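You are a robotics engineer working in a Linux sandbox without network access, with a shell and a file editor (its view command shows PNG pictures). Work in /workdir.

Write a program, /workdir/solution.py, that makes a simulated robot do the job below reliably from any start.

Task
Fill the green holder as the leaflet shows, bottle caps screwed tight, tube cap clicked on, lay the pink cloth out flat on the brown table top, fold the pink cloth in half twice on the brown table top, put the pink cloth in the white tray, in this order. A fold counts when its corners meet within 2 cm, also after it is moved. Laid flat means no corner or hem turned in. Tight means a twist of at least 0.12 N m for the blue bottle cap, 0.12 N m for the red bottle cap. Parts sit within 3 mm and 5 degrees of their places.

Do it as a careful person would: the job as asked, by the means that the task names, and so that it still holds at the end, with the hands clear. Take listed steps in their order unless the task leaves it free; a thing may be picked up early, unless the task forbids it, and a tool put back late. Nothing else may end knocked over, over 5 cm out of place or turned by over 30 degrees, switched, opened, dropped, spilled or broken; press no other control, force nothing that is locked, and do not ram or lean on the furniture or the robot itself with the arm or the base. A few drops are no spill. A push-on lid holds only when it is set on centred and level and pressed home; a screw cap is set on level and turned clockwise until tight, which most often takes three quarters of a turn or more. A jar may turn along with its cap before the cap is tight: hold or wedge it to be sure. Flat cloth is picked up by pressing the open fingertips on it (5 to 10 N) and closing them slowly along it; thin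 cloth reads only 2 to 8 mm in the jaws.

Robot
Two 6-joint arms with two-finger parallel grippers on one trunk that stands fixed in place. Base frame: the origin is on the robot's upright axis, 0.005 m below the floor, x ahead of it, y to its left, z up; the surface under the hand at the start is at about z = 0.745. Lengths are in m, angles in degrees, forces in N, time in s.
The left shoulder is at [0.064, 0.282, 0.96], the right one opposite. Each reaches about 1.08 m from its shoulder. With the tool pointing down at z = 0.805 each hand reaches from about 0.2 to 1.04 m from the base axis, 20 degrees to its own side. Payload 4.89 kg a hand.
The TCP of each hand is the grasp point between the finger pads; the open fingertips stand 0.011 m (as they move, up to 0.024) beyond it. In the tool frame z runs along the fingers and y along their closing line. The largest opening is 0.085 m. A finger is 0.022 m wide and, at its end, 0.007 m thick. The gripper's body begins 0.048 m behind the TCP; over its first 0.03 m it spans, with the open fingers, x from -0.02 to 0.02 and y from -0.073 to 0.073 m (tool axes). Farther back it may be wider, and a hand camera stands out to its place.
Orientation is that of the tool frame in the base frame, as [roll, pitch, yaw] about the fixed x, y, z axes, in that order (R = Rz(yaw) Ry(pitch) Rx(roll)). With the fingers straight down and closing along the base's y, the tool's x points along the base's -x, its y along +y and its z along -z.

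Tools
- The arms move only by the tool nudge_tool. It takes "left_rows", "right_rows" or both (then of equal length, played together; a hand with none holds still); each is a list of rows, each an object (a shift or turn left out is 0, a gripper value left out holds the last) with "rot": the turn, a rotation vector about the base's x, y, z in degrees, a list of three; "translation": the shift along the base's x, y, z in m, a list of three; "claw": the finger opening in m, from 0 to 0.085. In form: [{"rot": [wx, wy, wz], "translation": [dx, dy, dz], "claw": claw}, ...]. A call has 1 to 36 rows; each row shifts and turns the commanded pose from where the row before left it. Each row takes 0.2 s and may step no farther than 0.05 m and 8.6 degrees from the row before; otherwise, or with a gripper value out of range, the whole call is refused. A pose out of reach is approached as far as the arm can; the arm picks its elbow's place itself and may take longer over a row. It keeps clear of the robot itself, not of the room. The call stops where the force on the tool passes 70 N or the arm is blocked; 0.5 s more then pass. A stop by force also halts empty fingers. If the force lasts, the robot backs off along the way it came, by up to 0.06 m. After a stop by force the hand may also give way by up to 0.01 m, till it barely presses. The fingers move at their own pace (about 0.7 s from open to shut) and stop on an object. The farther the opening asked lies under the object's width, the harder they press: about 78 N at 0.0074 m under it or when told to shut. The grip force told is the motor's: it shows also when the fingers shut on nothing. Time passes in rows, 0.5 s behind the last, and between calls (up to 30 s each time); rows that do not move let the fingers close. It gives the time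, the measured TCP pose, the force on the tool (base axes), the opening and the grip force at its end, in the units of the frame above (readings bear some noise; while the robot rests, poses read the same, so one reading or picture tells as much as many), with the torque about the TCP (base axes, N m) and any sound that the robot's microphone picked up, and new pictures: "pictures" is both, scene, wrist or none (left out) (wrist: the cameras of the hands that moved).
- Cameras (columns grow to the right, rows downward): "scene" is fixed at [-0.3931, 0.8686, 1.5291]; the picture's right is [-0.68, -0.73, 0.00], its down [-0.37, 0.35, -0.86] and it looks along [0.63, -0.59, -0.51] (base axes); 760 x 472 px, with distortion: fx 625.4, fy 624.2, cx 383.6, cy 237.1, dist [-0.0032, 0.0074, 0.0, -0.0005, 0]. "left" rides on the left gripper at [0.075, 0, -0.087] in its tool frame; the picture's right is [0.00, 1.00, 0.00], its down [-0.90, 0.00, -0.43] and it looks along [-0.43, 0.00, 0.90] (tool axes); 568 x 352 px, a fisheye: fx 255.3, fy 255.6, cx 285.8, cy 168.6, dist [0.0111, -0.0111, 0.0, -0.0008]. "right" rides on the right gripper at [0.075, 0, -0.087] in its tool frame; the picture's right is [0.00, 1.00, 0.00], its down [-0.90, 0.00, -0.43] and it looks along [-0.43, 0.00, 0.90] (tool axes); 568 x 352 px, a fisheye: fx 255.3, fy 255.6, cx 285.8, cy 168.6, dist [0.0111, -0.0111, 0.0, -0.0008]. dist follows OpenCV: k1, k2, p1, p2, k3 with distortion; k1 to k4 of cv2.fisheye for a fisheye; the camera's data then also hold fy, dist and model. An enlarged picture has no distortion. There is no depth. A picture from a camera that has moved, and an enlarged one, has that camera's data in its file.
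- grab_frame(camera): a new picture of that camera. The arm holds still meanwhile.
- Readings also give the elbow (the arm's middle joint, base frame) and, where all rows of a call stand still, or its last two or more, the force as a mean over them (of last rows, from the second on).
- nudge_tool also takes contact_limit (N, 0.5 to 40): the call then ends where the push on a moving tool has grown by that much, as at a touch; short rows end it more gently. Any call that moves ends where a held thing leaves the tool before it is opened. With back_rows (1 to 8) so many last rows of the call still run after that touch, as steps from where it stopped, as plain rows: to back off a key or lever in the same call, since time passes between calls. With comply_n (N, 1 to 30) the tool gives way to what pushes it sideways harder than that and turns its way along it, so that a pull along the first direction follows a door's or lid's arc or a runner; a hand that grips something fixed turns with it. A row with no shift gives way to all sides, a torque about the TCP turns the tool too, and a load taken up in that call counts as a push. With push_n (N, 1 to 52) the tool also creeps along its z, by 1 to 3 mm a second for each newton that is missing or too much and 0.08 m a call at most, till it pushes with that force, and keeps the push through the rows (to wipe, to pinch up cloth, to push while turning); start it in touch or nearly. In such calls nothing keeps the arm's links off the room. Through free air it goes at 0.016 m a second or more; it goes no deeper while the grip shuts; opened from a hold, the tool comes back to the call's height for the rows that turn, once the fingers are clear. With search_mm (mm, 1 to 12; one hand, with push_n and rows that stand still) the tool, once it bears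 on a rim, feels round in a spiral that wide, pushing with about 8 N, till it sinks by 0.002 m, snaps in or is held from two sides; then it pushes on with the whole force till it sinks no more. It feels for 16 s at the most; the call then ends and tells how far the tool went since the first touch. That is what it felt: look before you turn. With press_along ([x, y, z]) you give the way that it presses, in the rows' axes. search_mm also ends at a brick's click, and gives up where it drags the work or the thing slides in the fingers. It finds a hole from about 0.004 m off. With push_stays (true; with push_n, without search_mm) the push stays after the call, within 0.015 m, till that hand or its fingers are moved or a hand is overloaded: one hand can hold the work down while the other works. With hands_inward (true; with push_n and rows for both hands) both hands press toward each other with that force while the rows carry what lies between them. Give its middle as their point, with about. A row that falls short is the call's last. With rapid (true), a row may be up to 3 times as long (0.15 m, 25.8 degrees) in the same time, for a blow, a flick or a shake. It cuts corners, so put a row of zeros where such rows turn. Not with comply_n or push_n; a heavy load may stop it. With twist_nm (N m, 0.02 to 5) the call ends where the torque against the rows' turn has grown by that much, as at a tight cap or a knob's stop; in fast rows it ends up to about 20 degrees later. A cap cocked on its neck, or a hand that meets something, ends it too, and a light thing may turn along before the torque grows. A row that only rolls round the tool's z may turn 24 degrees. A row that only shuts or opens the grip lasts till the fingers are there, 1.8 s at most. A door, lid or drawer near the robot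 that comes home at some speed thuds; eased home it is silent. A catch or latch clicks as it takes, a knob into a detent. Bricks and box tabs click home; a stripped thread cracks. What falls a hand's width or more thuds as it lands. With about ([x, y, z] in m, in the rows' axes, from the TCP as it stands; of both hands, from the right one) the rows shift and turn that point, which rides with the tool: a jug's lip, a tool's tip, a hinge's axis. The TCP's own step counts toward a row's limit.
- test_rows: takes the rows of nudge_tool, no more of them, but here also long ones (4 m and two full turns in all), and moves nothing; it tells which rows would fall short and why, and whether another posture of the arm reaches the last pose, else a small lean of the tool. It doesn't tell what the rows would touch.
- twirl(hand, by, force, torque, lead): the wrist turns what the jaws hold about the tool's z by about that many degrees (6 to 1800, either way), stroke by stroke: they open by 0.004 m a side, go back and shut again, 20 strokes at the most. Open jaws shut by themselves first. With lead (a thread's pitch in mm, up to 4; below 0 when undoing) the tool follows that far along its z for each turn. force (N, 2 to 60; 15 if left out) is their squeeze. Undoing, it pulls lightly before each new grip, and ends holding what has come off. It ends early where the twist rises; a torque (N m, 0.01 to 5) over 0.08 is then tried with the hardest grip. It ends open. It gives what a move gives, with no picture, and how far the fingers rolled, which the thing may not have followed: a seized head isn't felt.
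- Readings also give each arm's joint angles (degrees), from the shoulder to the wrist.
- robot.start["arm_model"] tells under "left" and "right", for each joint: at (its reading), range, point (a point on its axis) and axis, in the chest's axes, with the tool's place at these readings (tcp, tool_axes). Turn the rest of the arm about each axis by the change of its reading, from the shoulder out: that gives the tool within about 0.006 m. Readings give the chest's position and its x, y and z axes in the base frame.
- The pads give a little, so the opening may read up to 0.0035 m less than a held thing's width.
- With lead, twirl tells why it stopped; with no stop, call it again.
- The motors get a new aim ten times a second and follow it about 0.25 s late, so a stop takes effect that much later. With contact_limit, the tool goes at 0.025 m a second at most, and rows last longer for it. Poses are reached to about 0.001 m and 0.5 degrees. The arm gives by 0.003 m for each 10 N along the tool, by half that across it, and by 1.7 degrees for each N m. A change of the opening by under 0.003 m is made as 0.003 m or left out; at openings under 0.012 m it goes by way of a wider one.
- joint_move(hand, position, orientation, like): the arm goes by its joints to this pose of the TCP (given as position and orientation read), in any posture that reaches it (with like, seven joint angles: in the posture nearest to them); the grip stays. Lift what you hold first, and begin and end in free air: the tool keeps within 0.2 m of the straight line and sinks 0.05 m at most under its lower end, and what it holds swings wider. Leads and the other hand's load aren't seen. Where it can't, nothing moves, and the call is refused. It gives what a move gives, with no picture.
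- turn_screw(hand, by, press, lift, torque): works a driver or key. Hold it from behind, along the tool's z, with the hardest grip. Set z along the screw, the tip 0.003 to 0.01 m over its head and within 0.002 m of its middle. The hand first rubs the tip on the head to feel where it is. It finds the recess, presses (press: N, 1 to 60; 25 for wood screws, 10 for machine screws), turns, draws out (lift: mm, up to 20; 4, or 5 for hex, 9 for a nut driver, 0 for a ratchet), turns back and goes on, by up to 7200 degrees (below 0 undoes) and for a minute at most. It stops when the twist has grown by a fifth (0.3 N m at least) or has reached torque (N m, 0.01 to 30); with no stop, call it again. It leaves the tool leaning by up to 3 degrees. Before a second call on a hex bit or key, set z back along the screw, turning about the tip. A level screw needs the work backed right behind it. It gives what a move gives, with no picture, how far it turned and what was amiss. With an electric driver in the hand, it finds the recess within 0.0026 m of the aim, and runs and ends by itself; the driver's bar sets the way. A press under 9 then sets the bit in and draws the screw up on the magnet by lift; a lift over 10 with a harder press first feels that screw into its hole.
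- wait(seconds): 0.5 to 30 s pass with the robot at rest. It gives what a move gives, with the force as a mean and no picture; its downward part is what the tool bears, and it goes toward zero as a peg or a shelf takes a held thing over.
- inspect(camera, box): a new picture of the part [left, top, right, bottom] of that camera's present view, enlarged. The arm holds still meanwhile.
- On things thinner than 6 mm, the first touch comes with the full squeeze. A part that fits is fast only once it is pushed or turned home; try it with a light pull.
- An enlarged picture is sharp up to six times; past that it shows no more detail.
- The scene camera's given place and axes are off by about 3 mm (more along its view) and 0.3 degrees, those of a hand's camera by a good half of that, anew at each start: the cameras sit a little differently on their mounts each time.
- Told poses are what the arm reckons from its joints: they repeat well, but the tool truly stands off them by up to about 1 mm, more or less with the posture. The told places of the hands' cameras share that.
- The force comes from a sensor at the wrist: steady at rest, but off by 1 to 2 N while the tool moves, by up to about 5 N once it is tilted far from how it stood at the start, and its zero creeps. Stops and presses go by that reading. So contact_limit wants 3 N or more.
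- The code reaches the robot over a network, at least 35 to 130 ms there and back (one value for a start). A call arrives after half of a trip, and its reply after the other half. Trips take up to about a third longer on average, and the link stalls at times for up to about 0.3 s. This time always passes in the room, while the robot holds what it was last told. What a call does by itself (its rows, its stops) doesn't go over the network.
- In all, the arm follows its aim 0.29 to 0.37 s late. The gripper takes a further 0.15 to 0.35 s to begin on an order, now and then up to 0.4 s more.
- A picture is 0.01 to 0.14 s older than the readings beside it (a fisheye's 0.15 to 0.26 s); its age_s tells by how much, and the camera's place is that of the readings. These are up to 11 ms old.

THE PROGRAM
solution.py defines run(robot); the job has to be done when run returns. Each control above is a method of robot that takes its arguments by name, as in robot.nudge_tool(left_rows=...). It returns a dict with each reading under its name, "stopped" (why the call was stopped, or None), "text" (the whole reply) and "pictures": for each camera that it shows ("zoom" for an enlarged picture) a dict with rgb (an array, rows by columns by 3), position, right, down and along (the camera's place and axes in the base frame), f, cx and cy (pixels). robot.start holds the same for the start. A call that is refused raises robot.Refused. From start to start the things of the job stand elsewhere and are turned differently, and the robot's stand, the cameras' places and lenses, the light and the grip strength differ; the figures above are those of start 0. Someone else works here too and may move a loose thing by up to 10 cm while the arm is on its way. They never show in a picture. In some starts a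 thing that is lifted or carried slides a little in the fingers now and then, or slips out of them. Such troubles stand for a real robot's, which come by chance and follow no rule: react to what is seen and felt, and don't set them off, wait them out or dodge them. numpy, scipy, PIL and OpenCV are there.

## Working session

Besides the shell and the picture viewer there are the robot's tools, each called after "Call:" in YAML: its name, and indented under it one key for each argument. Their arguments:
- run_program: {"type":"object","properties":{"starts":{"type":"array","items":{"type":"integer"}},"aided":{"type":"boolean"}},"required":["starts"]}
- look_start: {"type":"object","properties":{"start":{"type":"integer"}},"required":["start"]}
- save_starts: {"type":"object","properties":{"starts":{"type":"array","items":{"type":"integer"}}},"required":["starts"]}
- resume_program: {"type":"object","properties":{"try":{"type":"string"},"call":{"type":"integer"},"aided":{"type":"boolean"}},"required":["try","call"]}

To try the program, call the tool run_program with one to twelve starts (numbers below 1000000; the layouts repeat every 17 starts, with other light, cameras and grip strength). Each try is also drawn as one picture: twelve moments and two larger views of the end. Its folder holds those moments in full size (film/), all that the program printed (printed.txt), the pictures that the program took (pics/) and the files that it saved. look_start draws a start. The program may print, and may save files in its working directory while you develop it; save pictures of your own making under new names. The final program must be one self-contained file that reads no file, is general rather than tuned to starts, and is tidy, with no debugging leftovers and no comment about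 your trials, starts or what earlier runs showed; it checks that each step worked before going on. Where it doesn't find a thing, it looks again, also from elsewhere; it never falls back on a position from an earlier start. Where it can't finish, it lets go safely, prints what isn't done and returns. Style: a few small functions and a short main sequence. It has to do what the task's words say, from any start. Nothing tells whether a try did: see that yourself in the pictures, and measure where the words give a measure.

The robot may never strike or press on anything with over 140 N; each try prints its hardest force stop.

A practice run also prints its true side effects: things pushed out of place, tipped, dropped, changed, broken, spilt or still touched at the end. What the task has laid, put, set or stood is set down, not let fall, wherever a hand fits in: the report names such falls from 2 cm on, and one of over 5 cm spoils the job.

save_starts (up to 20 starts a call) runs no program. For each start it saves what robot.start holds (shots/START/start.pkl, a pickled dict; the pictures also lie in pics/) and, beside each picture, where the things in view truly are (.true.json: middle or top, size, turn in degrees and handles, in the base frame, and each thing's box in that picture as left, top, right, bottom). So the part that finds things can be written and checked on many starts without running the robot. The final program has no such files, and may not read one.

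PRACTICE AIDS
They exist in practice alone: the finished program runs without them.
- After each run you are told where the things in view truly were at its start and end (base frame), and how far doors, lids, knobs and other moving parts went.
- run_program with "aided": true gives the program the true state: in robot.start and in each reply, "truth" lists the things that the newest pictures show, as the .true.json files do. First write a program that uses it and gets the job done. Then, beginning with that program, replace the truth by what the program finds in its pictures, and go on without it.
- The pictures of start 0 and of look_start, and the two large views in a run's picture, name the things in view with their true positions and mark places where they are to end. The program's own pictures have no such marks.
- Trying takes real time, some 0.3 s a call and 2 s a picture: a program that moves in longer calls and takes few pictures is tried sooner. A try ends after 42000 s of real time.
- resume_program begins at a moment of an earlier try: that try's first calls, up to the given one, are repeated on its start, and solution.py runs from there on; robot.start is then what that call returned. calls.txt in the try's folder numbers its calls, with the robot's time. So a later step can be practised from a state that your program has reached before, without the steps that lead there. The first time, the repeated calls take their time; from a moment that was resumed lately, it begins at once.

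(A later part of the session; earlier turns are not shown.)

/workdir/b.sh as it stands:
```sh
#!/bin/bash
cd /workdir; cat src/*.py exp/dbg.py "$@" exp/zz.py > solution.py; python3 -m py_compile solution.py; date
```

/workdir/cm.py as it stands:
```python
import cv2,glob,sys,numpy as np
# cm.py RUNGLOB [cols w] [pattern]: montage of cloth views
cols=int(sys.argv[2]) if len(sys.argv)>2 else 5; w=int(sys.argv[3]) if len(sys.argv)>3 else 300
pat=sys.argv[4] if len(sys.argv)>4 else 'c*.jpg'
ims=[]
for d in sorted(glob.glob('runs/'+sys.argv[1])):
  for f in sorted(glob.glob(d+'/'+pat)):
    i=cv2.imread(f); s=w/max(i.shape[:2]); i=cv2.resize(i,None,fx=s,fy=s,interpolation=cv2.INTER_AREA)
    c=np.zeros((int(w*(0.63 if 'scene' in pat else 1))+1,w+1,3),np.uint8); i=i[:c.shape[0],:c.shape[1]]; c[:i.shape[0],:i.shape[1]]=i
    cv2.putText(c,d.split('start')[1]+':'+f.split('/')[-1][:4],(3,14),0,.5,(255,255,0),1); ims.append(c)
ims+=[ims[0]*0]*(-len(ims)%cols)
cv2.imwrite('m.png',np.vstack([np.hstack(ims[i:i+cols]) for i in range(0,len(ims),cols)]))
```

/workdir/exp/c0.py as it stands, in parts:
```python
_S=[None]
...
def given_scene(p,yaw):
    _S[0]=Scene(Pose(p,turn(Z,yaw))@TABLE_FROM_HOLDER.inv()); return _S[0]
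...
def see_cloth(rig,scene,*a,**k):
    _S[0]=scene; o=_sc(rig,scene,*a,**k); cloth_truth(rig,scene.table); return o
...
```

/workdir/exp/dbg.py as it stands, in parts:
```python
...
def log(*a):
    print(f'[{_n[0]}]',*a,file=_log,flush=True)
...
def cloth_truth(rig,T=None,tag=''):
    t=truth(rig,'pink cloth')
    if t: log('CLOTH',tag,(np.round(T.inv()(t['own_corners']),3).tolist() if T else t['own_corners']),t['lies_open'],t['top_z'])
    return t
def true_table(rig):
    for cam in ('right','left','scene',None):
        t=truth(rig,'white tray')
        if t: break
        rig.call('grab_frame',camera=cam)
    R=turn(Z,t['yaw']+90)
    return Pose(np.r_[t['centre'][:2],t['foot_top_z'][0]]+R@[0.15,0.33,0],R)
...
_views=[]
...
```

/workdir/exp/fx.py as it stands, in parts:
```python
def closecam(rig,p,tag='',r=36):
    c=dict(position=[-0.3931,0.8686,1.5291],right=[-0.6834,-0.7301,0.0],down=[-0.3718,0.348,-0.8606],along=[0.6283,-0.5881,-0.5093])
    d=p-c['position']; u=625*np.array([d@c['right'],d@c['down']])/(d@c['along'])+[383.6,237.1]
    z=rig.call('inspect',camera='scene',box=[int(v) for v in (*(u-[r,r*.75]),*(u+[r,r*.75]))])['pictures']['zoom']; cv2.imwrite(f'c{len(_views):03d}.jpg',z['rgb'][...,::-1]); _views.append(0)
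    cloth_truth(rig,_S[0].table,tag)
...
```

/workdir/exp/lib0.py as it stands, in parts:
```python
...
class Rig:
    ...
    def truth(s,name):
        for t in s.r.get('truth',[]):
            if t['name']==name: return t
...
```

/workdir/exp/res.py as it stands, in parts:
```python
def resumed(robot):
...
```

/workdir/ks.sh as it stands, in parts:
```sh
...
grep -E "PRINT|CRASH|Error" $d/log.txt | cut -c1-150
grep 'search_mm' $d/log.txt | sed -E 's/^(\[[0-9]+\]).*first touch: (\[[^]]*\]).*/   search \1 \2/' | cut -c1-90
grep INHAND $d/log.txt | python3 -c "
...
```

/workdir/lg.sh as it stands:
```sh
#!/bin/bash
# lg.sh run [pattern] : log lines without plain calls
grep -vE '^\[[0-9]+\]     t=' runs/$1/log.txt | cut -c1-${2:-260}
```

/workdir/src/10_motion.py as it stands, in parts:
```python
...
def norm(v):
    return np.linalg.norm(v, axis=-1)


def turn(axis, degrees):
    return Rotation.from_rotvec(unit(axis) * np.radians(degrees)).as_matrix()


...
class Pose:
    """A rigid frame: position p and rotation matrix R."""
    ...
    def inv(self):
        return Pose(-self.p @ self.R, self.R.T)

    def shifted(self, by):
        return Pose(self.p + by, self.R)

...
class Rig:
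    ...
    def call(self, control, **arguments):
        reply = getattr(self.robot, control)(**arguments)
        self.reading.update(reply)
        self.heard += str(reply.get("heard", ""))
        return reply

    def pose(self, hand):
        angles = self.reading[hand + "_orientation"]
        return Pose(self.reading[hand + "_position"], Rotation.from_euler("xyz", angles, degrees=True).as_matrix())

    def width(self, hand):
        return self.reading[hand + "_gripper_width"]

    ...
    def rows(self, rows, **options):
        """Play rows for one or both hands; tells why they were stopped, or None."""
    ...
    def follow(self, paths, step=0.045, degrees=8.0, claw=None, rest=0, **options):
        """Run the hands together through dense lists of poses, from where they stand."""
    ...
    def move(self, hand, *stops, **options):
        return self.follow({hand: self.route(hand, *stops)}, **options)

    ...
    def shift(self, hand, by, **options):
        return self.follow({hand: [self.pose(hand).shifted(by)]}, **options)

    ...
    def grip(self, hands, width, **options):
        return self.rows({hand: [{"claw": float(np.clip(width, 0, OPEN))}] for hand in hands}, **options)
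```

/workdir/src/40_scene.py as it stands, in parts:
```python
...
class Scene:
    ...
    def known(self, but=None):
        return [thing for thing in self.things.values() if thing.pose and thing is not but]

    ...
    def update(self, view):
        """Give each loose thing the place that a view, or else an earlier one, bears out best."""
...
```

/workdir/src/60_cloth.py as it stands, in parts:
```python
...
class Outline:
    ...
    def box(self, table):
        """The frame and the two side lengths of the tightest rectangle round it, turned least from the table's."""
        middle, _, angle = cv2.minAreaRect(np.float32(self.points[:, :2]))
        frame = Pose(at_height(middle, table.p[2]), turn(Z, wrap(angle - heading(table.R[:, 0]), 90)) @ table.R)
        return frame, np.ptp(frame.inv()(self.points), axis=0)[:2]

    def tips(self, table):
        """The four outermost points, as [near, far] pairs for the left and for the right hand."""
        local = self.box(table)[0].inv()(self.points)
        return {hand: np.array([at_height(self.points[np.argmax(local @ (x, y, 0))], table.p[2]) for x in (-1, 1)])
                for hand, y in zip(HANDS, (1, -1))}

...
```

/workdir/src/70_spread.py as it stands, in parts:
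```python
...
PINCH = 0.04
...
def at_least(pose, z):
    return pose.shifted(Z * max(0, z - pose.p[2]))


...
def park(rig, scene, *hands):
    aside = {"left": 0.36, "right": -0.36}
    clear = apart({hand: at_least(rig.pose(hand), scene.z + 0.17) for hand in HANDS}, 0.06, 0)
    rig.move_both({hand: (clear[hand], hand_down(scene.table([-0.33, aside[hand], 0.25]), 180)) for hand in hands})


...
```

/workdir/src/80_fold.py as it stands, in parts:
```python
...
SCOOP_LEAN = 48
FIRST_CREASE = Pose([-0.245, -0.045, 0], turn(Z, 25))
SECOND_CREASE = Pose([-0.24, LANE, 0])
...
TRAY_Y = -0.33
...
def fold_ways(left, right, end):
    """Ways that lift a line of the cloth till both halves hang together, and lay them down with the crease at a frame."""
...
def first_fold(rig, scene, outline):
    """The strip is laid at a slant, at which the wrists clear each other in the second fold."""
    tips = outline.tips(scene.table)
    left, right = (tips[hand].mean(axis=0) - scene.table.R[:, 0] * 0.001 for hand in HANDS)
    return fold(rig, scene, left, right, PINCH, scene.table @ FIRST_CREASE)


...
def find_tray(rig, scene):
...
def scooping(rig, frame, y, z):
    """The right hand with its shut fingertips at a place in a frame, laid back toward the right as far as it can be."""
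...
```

View /workdir/m.png

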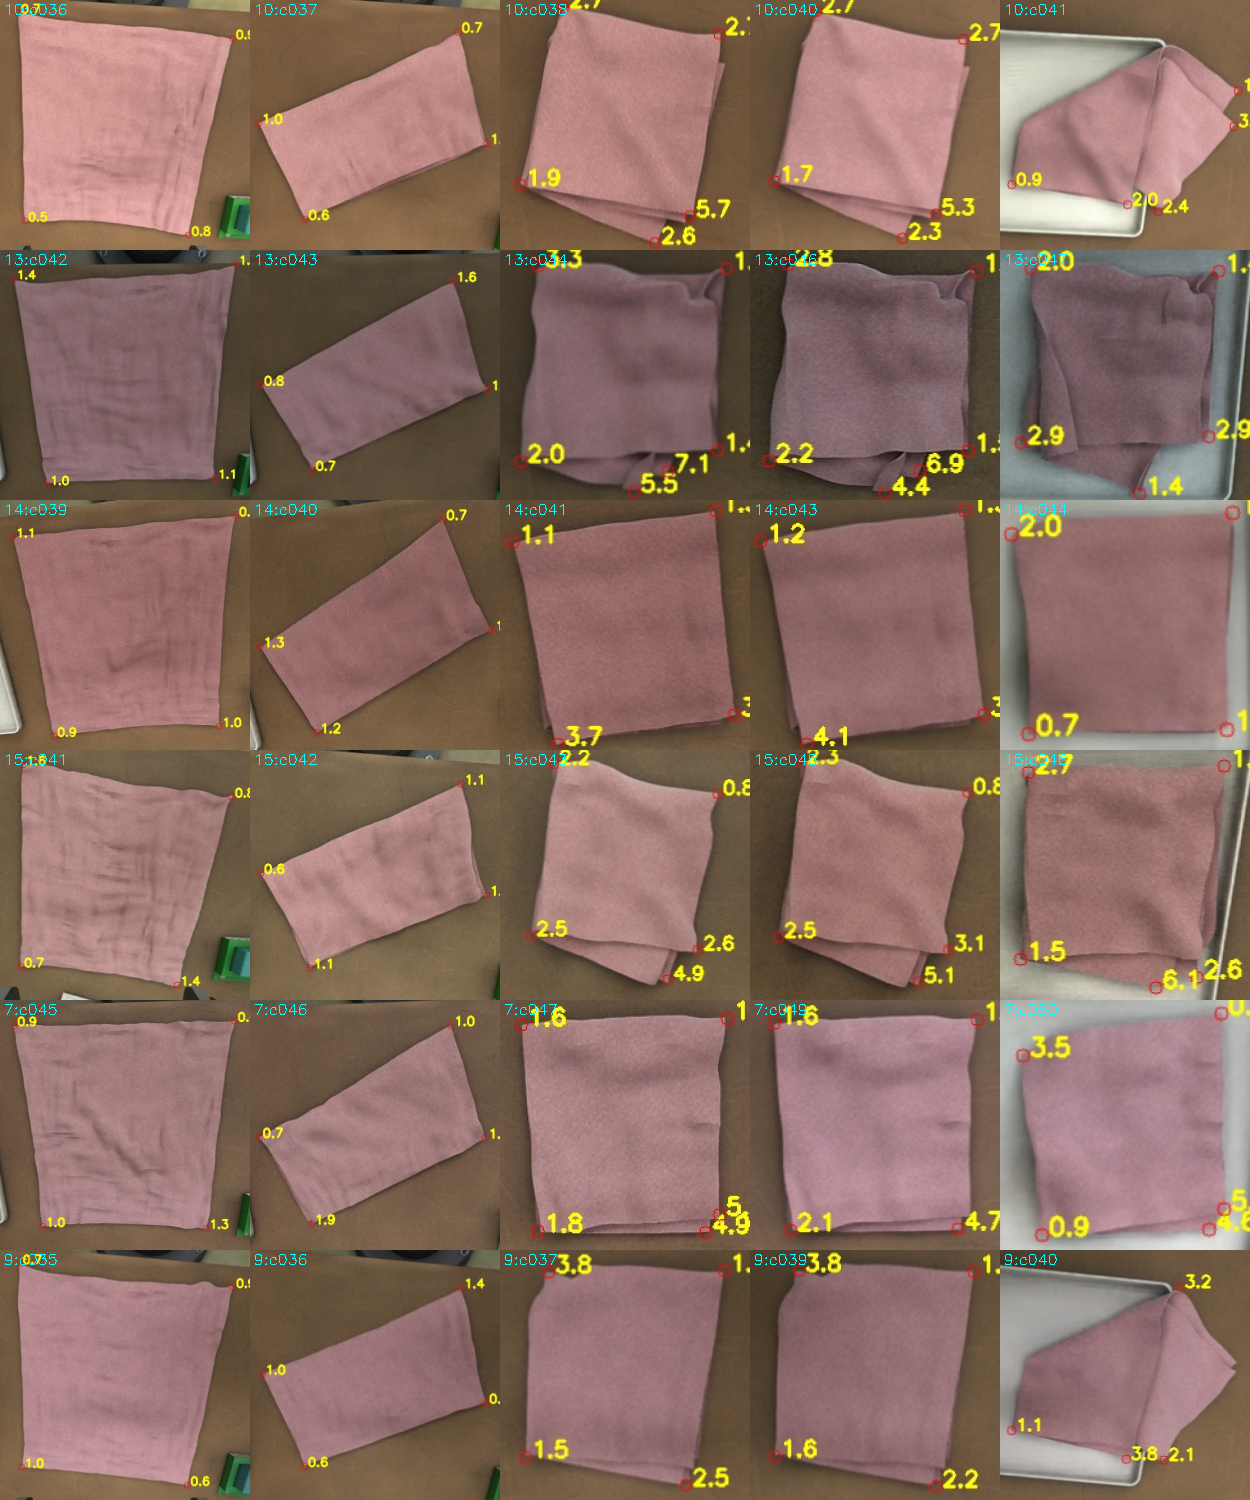

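```bash
cd /workdir && for p in 10:236 15:256 13:266 14:246 9:223; do s=${p%:*}; n=${p#*:}; echo == $s; for k in 1 2 3 4 5 6 7; do grep -E "^\[$((n+k))\]     t" runs/047_start$s/log.txt | sed -E 's/ T\[[^]]*\]//g; s/ w=[0-9]+ nudge//; s/, /,/g' | cut -c1-235; done; done; ls runs/047_start10/pics | tail -22 | tr '\n' ' '
```

```text
== 10
[237]     t=639.8 {'contact_limit': 8} l:[0.631,-0.0765,0.7609] [-180.0,8.7,21.6] F[0.2,0.7,-0.7] w0.0706 g0.0 r:[0.5316,-0.1163,0.7608] [-179.8,9.0,-158.2] F[0.8,-0.3,1.0] w0.0706 g0.2 
[238]     t=649.5 {'push_n': 7} l:[0.6312,-0.0774,0.7639] [179.3,8.4,21.8] F[1.4,-1.4,7.2] w0.0043 g8.8 r:[0.5325,-0.1158,0.7659] [179.8,9.2,-158.2] F[3.8,2.1,8.4] w0.0031 g54.6 
[239]     t=650.6  l:[0.6305,-0.0759,0.775] [179.6,8.7,21.9] F[-1.5,-0.9,-1.0] w0.0043 g7.9 r:[0.5312,-0.1166,0.7771] [179.9,8.8,-158.2] F[1.9,0.5,0.6] w0.0031 g54.9 
[240]     t=655.6 {'pictures': 'scene'} l:[0.6991,-0.044,0.9097] [168.0,8.7,84.9] F[0.9,-0.7,-0.5] w0.0039 g7.6 r:[0.6936,-0.1502,0.9095] [-167.7,9.0,-90.9] F[0.6,0.5,1.3] w0.0031 g54.2 
[241]     t=658.8 {'pictures': 'scene'} l:[0.5185,-0.0352,0.766] [139.5,7.2,81.5] F[1.7,-1.3,1.2] w0.0043 g8.7 r:[0.5131,-0.1424,0.766] [-139.6,6.9,-86.8] F[2.8,0.6,3.4] w0.0031 g54.9 
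[242]     t=660.3  l:[0.5194,-0.035,0.7661] [139.5,7.1,81.5] F[1.5,0.0,0.6] w0.0183 g0.1 r:[0.5131,-0.1425,0.766] [-139.6,6.9,-86.8] F[2.1,-0.7,2.6] w0.0179 g0.0 
[243]     t=662.8  l:[0.4657,-0.0327,0.8458] [139.5,7.2,81.5] F[0.8,0.2,0.1] w0.0183 g0.2 r:[0.4605,-0.14,0.8453] [-139.7,6.9,-86.8] F[1.7,-0.8,1.5] w0.0179 g0.0 
== 15
[257]     t=683.4 {'contact_limit': 8} l:[0.6599,-0.0095,0.7675] [-179.8,8.9,21.7] F[-2.1,1.5,0.8] w0.0703 g0.1 r:[0.5612,-0.0485,0.7669] [-180.0,9.1,-158.3] F[-0.1,0.0,0.4] w0.0703 g0.0 
[258]     t=692.8 {'push_n': 7} l:[0.6595,-0.0097,0.7711] [179.9,8.8,21.7] F[-2.8,2.1,7.6] w0.0038 g12.4 r:[0.5623,-0.0485,0.7709] [-180.0,9.5,-158.3] F[4.1,0.8,7.8] w0.0032 g46.7 
[259]     t=693.9  l:[0.6585,-0.0103,0.7831] [179.9,9.0,21.7] F[-4.5,-0.1,-0.5] w0.0038 g12.2 r:[0.5617,-0.0486,0.7819] [-180.0,9.2,-158.3] F[2.8,1.2,-0.3] w0.0028 g46.6 
[260]     t=698.9 {'pictures': 'scene'} l:[0.7311,0.0194,0.916] [167.9,9.0,84.6] F[-2.8,-1.2,0.8] w0.0038 g12.4 r:[0.7219,-0.0854,0.9167] [-167.9,8.7,-91.9] F[0.5,2.9,-0.9] w0.0028 g46.4 
[261]     t=702.1 {'pictures': 'scene'} l:[0.5502,0.0294,0.7731] [139.8,7.0,80.5] F[-1.5,-3.9,1.8] w0.0038 g13.2 r:[0.5446,-0.0766,0.7737] [-139.5,6.8,-87.2] F[3.1,3.7,5.6] w0.0028 g46.9 
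[262]     t=704.4  l:[0.5501,0.0289,0.7734] [139.8,7.0,80.5] F[-0.7,-0.1,1.0] w0.0178 g0.0 r:[0.545,-0.0759,0.7753] [-139.4,6.7,-87.1] F[0.5,-0.9,2.0] w0.0175 g0.0 
[263]     t=707.0  l:[0.497,0.0337,0.8523] [140.0,6.6,80.5] F[-1.7,1.3,0.2] w0.0178 g0.0 r:[0.4909,-0.0745,0.8517] [-139.8,6.7,-87.6] F[1.0,-0.8,0.9] w0.0175 g0.1 
== 13
[267]     t=726.7 {'contact_limit': 8} l:[0.67,-0.1027,0.774] [179.8,8.9,26.5] F[0.2,0.0,0.9] w0.07 g0.1 r:[0.576,-0.1487,0.7744] [179.9,8.5,-153.6] F[-0.2,0.4,0.8] w0.07 g0.2 
[268]     t=735.8 {'push_n': 7} l:[0.6696,-0.102,0.7773] [179.8,8.7,26.6] F[-0.9,1.5,6.8] w0.0028 g55.7 r:[0.5769,-0.1486,0.7757] [-180.0,8.8,-153.1] F[0.3,1.8,7.3] w0.0044 g7.3 
[269]     t=737.5  l:[0.6691,-0.1021,0.7895] [179.8,8.8,26.6] F[-0.4,-0.4,0.2] w0.0028 g55.3 r:[0.5767,-0.149,0.7873] [-179.9,8.7,-153.1] F[0.0,1.3,-0.5] w0.0028 g55.8 
[270]     t=742.5 {'pictures': 'scene'} l:[0.7381,-0.068,0.9219] [168.0,8.9,87.6] F[-0.1,-0.8,-0.8] w0.0028 g56.1 r:[0.7379,-0.1721,0.9224] [-168.3,9.0,-88.7] F[-1.0,1.3,-0.4] w0.0028 g56.1 
[271]     t=745.6 {'pictures': 'scene'} l:[0.5576,-0.0675,0.7793] [140.0,7.0,84.1] F[-0.4,-2.6,-2.7] w0.0028 g55.5 r:[0.5565,-0.1729,0.7796] [-139.4,6.8,-84.0] F[-0.8,2.9,1.0] w0.0028 g55.7 
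[272]     t=746.9  l:[0.5576,-0.0675,0.7792] [139.6,7.2,84.1] F[-0.4,-0.5,-2.7] w0.0168 g0.0 r:[0.5565,-0.1729,0.7795] [-139.4,6.8,-84.0] F[-0.8,0.6,0.7] w0.0168 g0.0 
[273]     t=749.5  l:[0.5048,-0.067,0.8592] [139.6,7.2,84.1] F[-0.4,-0.4,-3.2] w0.0168 g0.0 r:[0.5041,-0.1729,0.8592] [-139.4,6.8,-84.0] F[-1.0,1.0,-0.1] w0.0168 g0.0 
== 14
[247]     t=645.4 {'contact_limit': 8} l:[0.7207,0.0064,0.7698] [179.8,8.9,30.5] F[0.1,-0.5,0.0] w0.07 g0.2 r:[0.6263,-0.0492,0.7702] [179.9,9.0,-149.3] F[-0.4,-0.4,-0.3] w0.0696 g0.1 
[248]     t=650.5 {'push_n': 7} l:[0.721,0.0072,0.774] [-179.8,8.7,30.7] F[0.0,0.5,7.7] w0.0048 g53.8 r:[0.6261,-0.0476,0.7728] [179.7,9.6,-149.4] F[-0.8,2.3,6.7] w0.0036 g54.2 
[249]     t=651.5  l:[0.7205,0.007,0.7842] [-179.6,9.0,30.7] F[-0.1,-0.6,-0.9] w0.0044 g53.3 r:[0.6259,-0.049,0.7826] [179.9,9.3,-149.4] F[-0.5,-0.6,-0.5] w0.0036 g53.8 
[250]     t=656.5 {'pictures': 'scene'} l:[0.7794,0.049,0.9192] [167.5,8.5,93.9] F[0.6,0.7,0.3] w0.0044 g53.2 r:[0.791,-0.0586,0.9189] [-167.9,8.8,-82.3] F[-1.0,-0.8,-1.3] w0.0036 g53.6 
[251]     t=659.5 {'pictures': 'scene'} l:[0.5995,0.0312,0.7738] [139.9,7.1,90.3] F[2.1,3.0,1.0] w0.004 g53.9 r:[0.6103,-0.0772,0.7743] [-139.6,6.6,-78.2] F[-1.4,-1.7,-0.4] w0.0036 g53.5 
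[252]     t=660.8  l:[0.5998,0.0311,0.7744] [139.9,7.1,90.3] F[2.5,2.9,2.4] w0.018 g0.0 r:[0.6103,-0.0773,0.7742] [-139.7,6.6,-78.2] F[-2.0,-2.0,-0.8] w0.0176 g0.1 
[253]     t=663.3  l:[0.5467,0.0253,0.8545] [139.8,7.1,90.2] F[1.8,3.3,0.0] w0.018 g0.0 r:[0.5574,-0.0833,0.8542] [-139.7,6.6,-78.2] F[-2.1,-1.7,-1.5] w0.0176 g0.1 
== 9
[224]     t=646.8 {'contact_limit': 8} l:[0.6648,-0.1186,0.7651] [-179.8,9.0,19.3] F[0.1,-0.5,-0.1] w0.0701 g0.2 r:[0.5613,-0.1554,0.7646] [179.9,9.3,-160.6] F[0.2,-0.4,-1.0] w0.0701 g0.1 
[225]     t=655.6 {'push_n': 7} l:[0.6652,-0.1187,0.7681] [180.0,9.1,19.3] F[-1.4,0.8,6.1] w0.0035 g20.4 r:[0.5627,-0.1552,0.7664] [179.8,9.4,-160.5] F[1.2,1.7,6.0] w0.0035 g24.0 
[226]     t=656.8  l:[0.6649,-0.1186,0.7792] [180.0,9.2,19.3] F[-0.5,-0.4,-0.7] w0.0035 g20.1 r:[0.5619,-0.1554,0.7777] [179.9,9.2,-160.5] F[0.9,-0.2,-0.8] w0.0035 g23.2 
[227]     t=661.9 {'pictures': 'scene'} l:[0.7338,-0.0899,0.9138] [167.7,8.9,82.7] F[0.0,-1.9,-0.5] w0.0035 g19.7 r:[0.724,-0.1988,0.9133] [-167.8,8.9,-93.5] F[0.3,1.6,-0.9] w0.0035 g23.2 
[228]     t=665.1 {'pictures': 'scene'} l:[0.5531,-0.0731,0.7693] [139.6,6.7,79.3] F[1.6,-1.4,-0.1] w0.0035 g20.4 r:[0.5437,-0.1824,0.7697] [-139.7,6.7,-89.3] F[1.3,1.1,-1.7] w0.0032 g22.2 
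[229]     t=666.5  l:[0.5531,-0.0731,0.7694] [139.6,6.6,79.3] F[1.3,-0.5,-0.1] w0.0176 g0.0 r:[0.5436,-0.1824,0.7695] [-139.8,6.7,-89.3] F[1.4,0.1,-1.8] w0.0173 g0.0 
[230]     t=669.1  l:[0.5005,-0.068,0.8493] [139.6,6.6,79.3] F[1.2,-0.6,-0.6] w0.0176 g0.0 r:[0.4905,-0.1775,0.849] [-139.8,6.7,-89.3] F[1.0,0.3,-2.5] w0.0173 g0.1 
261_zoom.json 261_zoom.png 268_scene.json 268_scene.png 269_scene.json 269_scene.png 274_zoom.json 274_zoom.png 280_scene.json 280_scene.png 281_scene.json 281_scene.png 286_zoom.json 286_zoom.png 289_zoom.json 289_zoom.png 291_zoom.json 291_zoom.png 296_scene.json 296_scene.png 300_zoom.json 300_zoom.png 
```

```bash
cd /workdir; cat > exp/f9.py <<'E'
def run(robot):
    rig=resumed(robot); scene=given_scene([0.7647,-0.0732,0.745],5); T=rig.arm['right'].table=scene.table; h='right'
    cam=lambda tag,r=50: closecam(rig,rig.pose(h).p-Z*.03,tag,r)
    park(rig,scene,'left'); tray=find_tray(rig,scene); F,sides=see_cloth(rig,scene,h).box(T)
    global SCOOP_LEAN; SCOOP_LEAN=45
    frame=F@Pose(R=turn(Z,-90)); y=-sides[0]/2-.002
    rig.move(h, scooping(rig, frame, y, 0.12), scooping(rig, frame, y, 0.033), claw=PINCH)
    rig.shift(h, -Z * 0.02, step=0.003, contact_limit=3)
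    rig.follow({h: [rig.pose(h).shifted(frame.R @ (0, by, 0.0005)) for by in (0, 0.042)]}, step=0.006)
    rig.rows({h: [{"claw": PINCH * share} for share in (2 / 3, 1 / 3, 0)] + [{}] * 3}); log('W',rig.width(h)); cam('shut')
    way=[scooping(rig,frame,y+.035,.045)]
    for k in range(9):
        frame=frame@Pose([0,.025,0],turn(Z,10))@Pose([0,-.025-.005,0]); way.append(scooping(rig,frame,y+.035,.045))
    rig.move(h,*way[:6],step=.012,degrees=5); cam('half')
    rig.move(h,*way[6:],step=.012,degrees=5); cam('turned')
    rig.move(h,*[scooping(rig, tray, y, z) for y, z in ((0.13, 0.042), (0.06, 0.042), (0.01, 0.038), (-0.025, 0.03))],step=.014,degrees=4); cam('in')
    rig.grip([h], 0.03)
    rig.shift(h, -rig.pose(h).R[:, 2] * 0.02 + Z * 0.05, step=0.01)
    see_cloth(rig, scene, h, y=TRAY_Y)
E
./b.sh exp/k0.py exp/c0.py exp/res.py exp/fx.py exp/f9.py
```

```text
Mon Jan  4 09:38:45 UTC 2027
```

Call:
resume_program:
  try: "runs/040_start0"
  call: 180
  aided: true

```text
start 0: the program ran to its end; ended at 292 s after 21 calls; force stops 0; side effects: none; picture: runs/048_start0/film.png
truly, at the start (base frame, m): cleaner dropper bottle middle [0.561, 0.352, 0.786], turned 115.0 degrees; anti-static dropper bottle middle [0.578, 0.288, 0.786], turned 144.0 degrees; yellow dusting brush middle [0.502, 0.246, 0.752], turned 94.0 degrees; purple swab tube middle [0.445, 0.389, 0.781], turned -179.0 degrees; orange dust blower middle [0.478, 0.055, 0.791], turned 39.0 degrees; teal polishing block middle [0.612, 0.113, 0.771], turned -70.0 degrees; blue bottle cap middle [0.64, 0.057, 0.757], turned 42.0 degrees; red bottle cap middle [0.622, 0.224, 0.757], turned -147.0 degrees; white tube cap middle [0.551, 0.164, 0.753], turned -112.0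 degrees; pink cloth middle [0.674, -0.115, 0.762], its own corners [[0.675, -0.05, 0.746], [0.745, -0.127, 0.746], [0.755, -0.22, 0.746], [0.593, -0.125, 0.746]], 31% lying open; brown table top top [0.764, -0.073, 0.745], turned -85.0 degrees; tray top [0.644, -0.415, 0.749], turned -85.0 degrees; white tray middle [0.644, -0.415, 0.755], turned -85.0 degrees; wiping kit leaflet middle [0.933, 0.184, 0.878], turned -72.0 degrees
truly, at the end (base frame, m): cleaner dropper bottle middle [0.561, 0.352, 0.786], turned 115.0 degrees; anti-static dropper bottle middle [0.578, 0.288, 0.786], turned 144.0 degrees; yellow dusting brush middle [0.502, 0.246, 0.752], turned 94.0 degrees; purple swab tube middle [0.445, 0.389, 0.781], turned -179.0 degrees; orange dust blower middle [0.489, 0.067, 0.764], turned 4.0 degrees; teal polishing block middle [0.612, 0.113, 0.771], turned -70.0 degrees; blue bottle cap middle [0.64, 0.057, 0.757], turned 42.0 degrees; red bottle cap middle [0.622, 0.224, 0.757], turned -147.0 degrees; white tube cap middle [0.551, 0.164, 0.753], turned -112.0 degrees; pink cloth middle [0.646, -0.39, 0.755], its own corners [[0.577, -0.314, 0.764], [0.582, -0.316, 0.75], [0.568, -0.339, 0.757], [0.579, -0.328, 0.764]], 25% lying open; brown table top top [0.764, -0.073, 0.745], turned -85.0 degrees; tray top [0.644, -0.415, 0.749], turned -85.0 degrees; white tray middle [0.644, -0.415, 0.755], turned -85.0 degrees
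```

```bash
cd /workdir; ./lg.sh 048_start0 160; grep -E "stopped|leant|reach" runs/048_start0/log.txt | cut -c1-200; python3 cm.py '048*' 3 400
```

```text
[5] OUTLINE v 1 area 0.255 edges [] [([-0.27, 0.065], 89, 2.9, [146, 147]), ([-0.118, -0.089], 94, 1.4, [141, 151]), ([-0.271, -0.085], 95, 2.5, [151, 146]), ([
[5] CLOTH  [[-0.124, 0.055, 0.002], [-0.134, 0.051, 0.001], [-0.122, 0.057, 0.011], [-0.119, 0.049, 0.013]] 0.25 0.768
[9] W 0.0032
[10] CLOTH shut [[-0.123, 0.056, 0.002], [-0.133, 0.052, 0.001], [-0.122, 0.057, 0.011], [-0.117, 0.05, 0.011]] 0.24 0.778
[12] CLOTH half [[-0.197, 0.05, 0.003], [-0.202, 0.041, 0.001], [-0.212, 0.044, 0.005], [-0.197, 0.044, 0.014]] 0.23 0.805
[14] CLOTH turned [[-0.244, 0.012, 0.003], [-0.241, 0.002, 0.001], [-0.252, -0.002, 0.004], [-0.24, 0.007, 0.014]] 0.23 0.804
[16] CLOTH in [[-0.208, -0.224, 0.019], [-0.203, -0.226, 0.005], [-0.22, -0.248, 0.012], [-0.207, -0.238, 0.018]] 0.24 0.792
[20] OUTLINE v 6 area 0.256 edges [] [([-0.06, -0.234], 85, 2.4, [148, 148]), ([-0.21, -0.216], 85, 1.6, [24, 148]), ([-0.22, -0.377], 93, 2.6, [136, 131]), ([-
[20] CLOTH  [[-0.208, -0.224, 0.019], [-0.203, -0.226, 0.005], [-0.219, -0.248, 0.012], [-0.207, -0.238, 0.019]] 0.25 0.777
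[7]     t=261.5 w=12 nudge {'contact_limit': 3} r:[0.4746, -0.1114, 0.7793] [134.8, -0.1, 94.6] F[-0.7, -0.2, 1.5] T[-0.07, 0.03, 0.06] w0.04 g0.1 ["stopped in row 7 (right hand): the force on the too
```

View /workdir/m.png

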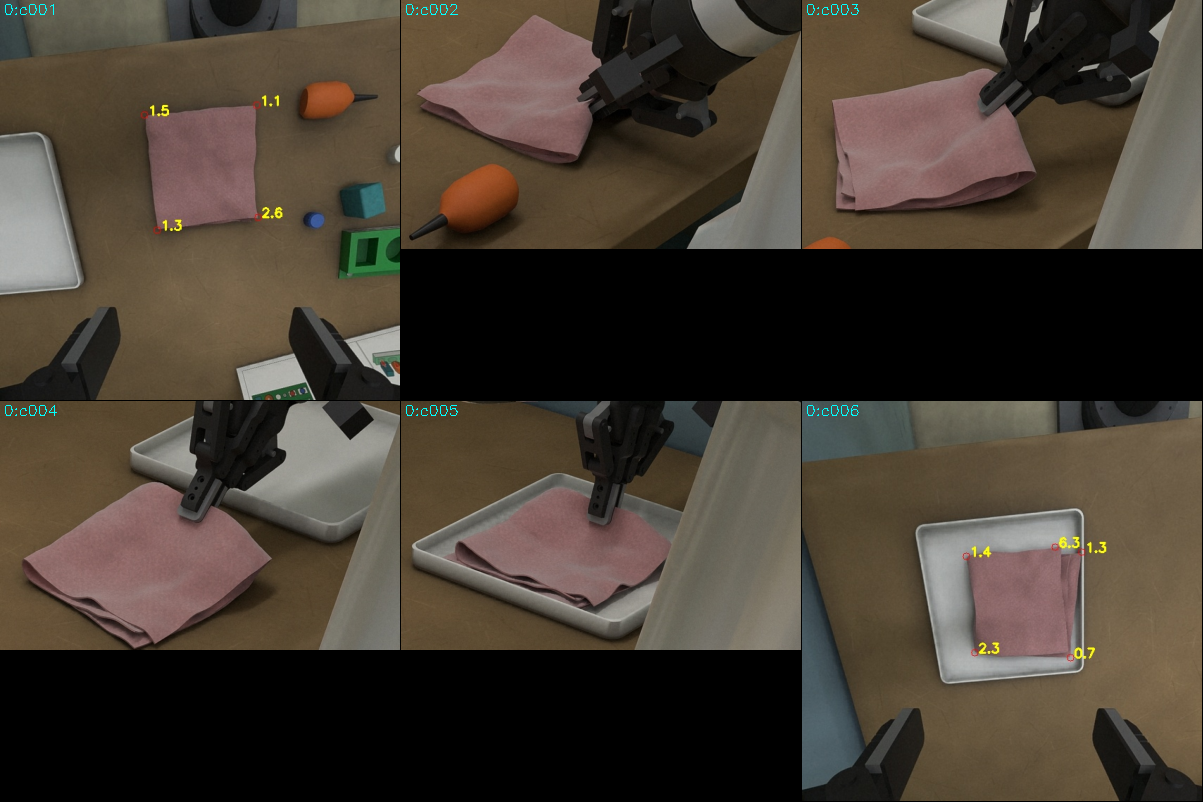

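```bash
cd /workdir; python3 - <<'E'
import re,glob
out={}
for f in glob.glob('/workdir/runs/047*/log.txt'):
    s=open(f).read(); m=re.search(r'TABLE (\[.*?\]) (\S+)',s); k=re.search(r'mount (\[.*?\])',s)
    out[f.split('start')[1].split('/')[0]]=(eval(m[1]),round(float(m[2]),2),eval(k[1]))
open('/workdir/exp/known.py','w').write('KNOWN='+repr(out)+'''
def resumed_scene(robot):
    rig=resumed(robot); T=true_table(rig)
    k=min(KNOWN,key=lambda k:norm(T.p-KNOWN[k][0])); p,yaw,m=KNOWN[k]; log('RESUMED',k)
    scene=given_scene(p,yaw); rig.mount['left']=Pose(m); rig.arm['right'].table=scene.table
    return rig,scene
def closecam(rig,p,tag='',r=36):
    if not _cam: _cam.update(rig.call('grab_frame',camera='scene')['pictures']['scene'])
    c=_cam; d=p-c['position']; u=c['f']*np.array([d@c['right'],d@c['down']])/(d@c['along'])+[c['cx'],c['cy']]
    u=np.clip(u,r+1,[758-r,470-r])
    z=rig.call('inspect',camera='scene',box=[int(v) for v in (*(u-[r,r*.75]),*(u+[r,r*.75]))])['pictures']['zoom']; cv2.imwrite(f'c{len(_views):03d}.jpg',z['rgb'][...,::-1]); _views.append(0)
    return corners(rig,tag)
_cam={}
def corners(rig,tag=''):
    for cam in ('left','right','scene'):
        if truth(rig,'pink cloth') and 'own_corners' in truth(rig,'pink cloth') and rig.reading.get('pictures'): break
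        rig.call('grab_frame',camera=cam)
    return _S[0].table.inv()(cloth_truth(rig,_S[0].table,tag)['own_corners'])
''')
E
cat > exp/g2.py <<'E'
def run(robot):
    rig,scene=resumed_scene(robot)
    o=first_fold(rig,scene,see_cloth(rig,scene))
    left, right = o.tips(scene.table @ FIRST_CREASE).values(); near,far=(left+right)/2
    h='left'; pose=fold_ways(far,near,scene.table@SECOND_CREASE)[h][0]; ax=FIRST_CREASE.R
    for push,op in ((2,.07),(7,.07),(25,.07),(45,.07)):
        rig.move(h,at_least(rig.pose(h),scene.z+.08),pose.shifted(Z*.06),pose.shifted(Z*.015),claw=op)
        rig.follow({h:[pose.shifted(Z*.001)]},step=0.004,contact_limit=5)
        a=corners(rig)
        rig.rows({h:[{}]*4+[{'claw':op*s} for s in (2/3,1/3,0)]+[{}]*2},push_n=push)
        b=closecam(rig,pose.p-Z*.02,r=45)
        log('GATHER',push,op,rig.width(h),rig.reading[h+'_grip_force'],((b-a)@ax*1000).round()[:,:2].tolist(),(a[:,2]*1000).round())
        rig.rows({h:[{}]*2+[{'claw':op*s} for s in (1/3,2/3,1)]},push_n=push)
        rig.shift(h,Z*.05)
E
./b.sh exp/k0.py exp/c0.py exp/res.py exp/known.py exp/g2.py
```

```text
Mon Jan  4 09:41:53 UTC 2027
```

Call:
resume_program:
  try: "runs/047_start10"
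  call: 224
  aided: true

```text
start 10: the program ran to its end; ended at 716 s after 44 calls; force stops 0; side effects: wk cloth is still touched; picture: runs/049_start10/film.png
truly, at the start (base frame, m): cleaner dropper bottle middle [0.646, 0.278, 0.777], turned -122.0 degrees; anti-static dropper bottle middle [0.571, 0.332, 0.777], turned -171.0 degrees; yellow dusting brush middle [0.522, 0.293, 0.744], turned 90.0 degrees; purple swab tube middle [0.527, 0.206, 0.773], turned 81.0 degrees; orange dust blower middle [0.648, -0.017, 0.783], turned -34.0 degrees; teal polishing block middle [0.588, 0.444, 0.763], turned 143.0 degrees; blue bottle cap middle [0.576, 0.174, 0.748], turned -175.0 degrees; red bottle cap middle [0.555, 0.037, 0.748], turned -148.0 degrees; white tube cap middle [0.656, 0.124, 0.745], turned 1.0 degrees; pink cloth middle [0.658, -0.137, 0.753], its own corners [[0.667, -0.08, 0.738], [0.727, -0.158, 0.738], [0.715, -0.253, 0.738], [0.602, -0.123, 0.742]], 29% lying open; brown table top top [0.774, -0.081, 0.737], turned -93.0 degrees; tray top [0.607, -0.403, 0.741], turned -93.0 degrees; white tray middle [0.607, -0.403, 0.747], turned -93.0 degrees; wiping kit leaflet middle [0.914, 0.103, 0.869], turned -92.0 degrees
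truly, at the end (base frame, m): cleaner dropper bottle middle [0.734, 0.335, 0.781], turned -91.0 degrees; anti-static dropper bottle middle [0.732, 0.289, 0.781], turned -92.0 degrees; yellow dusting brush middle [0.73, 0.255, 0.798], turned 103.0 degrees; purple swab tube middle [0.729, 0.225, 0.777], turned 21.0 degrees; orange dust blower middle [0.727, 0.183, 0.787], turned -68.0 degrees; teal polishing block middle [0.724, 0.136, 0.767], turned 87.0 degrees; blue bottle cap middle [0.734, 0.335, 0.815], turned -70.0 degrees; red bottle cap middle [0.732, 0.289, 0.815], turned -32.0 degrees; white tube cap middle [0.729, 0.225, 0.811], turned -61.0 degrees; pink cloth middle [0.6, -0.081, 0.747], its own corners [[0.661, 0.017, 0.738], [0.654, -0.005, 0.761], [0.706, -0.084, 0.748], [0.699, -0.081, 0.744]], 36% lying open; brown table top top [0.774, -0.081, 0.737], turned -93.0 degrees; tray top [0.607, -0.403, 0.741], turned -93.0 degrees; white tray middle [0.607, -0.403, 0.747], turned -93.0 degrees; wiping kit leaflet middle [0.914, 0.103, 0.869], turned -92.0 degrees
```

```bash
cd /workdir; sed -n '222,228p' runs/047_start10/calls.txt | cut -c1-120; wc -l runs/047_start10/calls.txt; grep -E "GATHER|RESUMED|CRASH|Error|OUTLINE" runs/049*/log.txt | cut -c1-200
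```

```text
222 590.4 s test_rows
223 592.8 s nudge_tool
224 595.1 s nudge_tool
225 597.0 s nudge_tool
226 598.5 s nudge_tool
227 600.8 s nudge_tool
228 602.9 s nudge_tool
267 runs/047_start10/calls.txt
[0] RESUMED 10
[2] OUTLINE v 0 area 0.93 edges [0.286, 0.277, 0.285, 0.273] [([-0.021, -0.153], 84, 2.1, [279, 267]), ([-0.309, 0.157], 93, 1.7, [284, 286]), ([-0.025, 0.124], 96, 0.5, [286, 278]), ([-0.294, -0.159]
[13] OUTLINE v 1 area 0.489 edges [0.309, 0.283] [([-0.059, -0.128], 82, 3.5, [306, 147]), ([-0.194, 0.15], 97, 1.5, [142, 304]), ([-0.319, 0.08], 99, 1.7, [282, 141]), ([-0.201, -0.178], 99, 1.8, [14
[19] GATHER 2 0.07 0.0039 7.7 [[12.0, -15.0], [18.0, -32.0], [25.0, 42.0], [17.0, 30.0]] [2. 7. 7. 4.]
[26] GATHER 7 0.07 0.0047 9.5 [[14.0, -22.0], [15.0, -37.0], [13.0, 37.0], [11.0, 31.0]] [2. 7. 8. 5.]
[33] GATHER 25 0.07 0.0082 11.5 [[12.0, -24.0], [14.0, -30.0], [12.0, 30.0], [8.0, 27.0]] [2. 5. 7. 4.]
[40] GATHER 45 0.07 0.0039 54.4 [[11.0, -44.0], [-8.0, -54.0], [-2.0, 41.0], [-1.0, 32.0]] [2. 7. 7. 4.]
```

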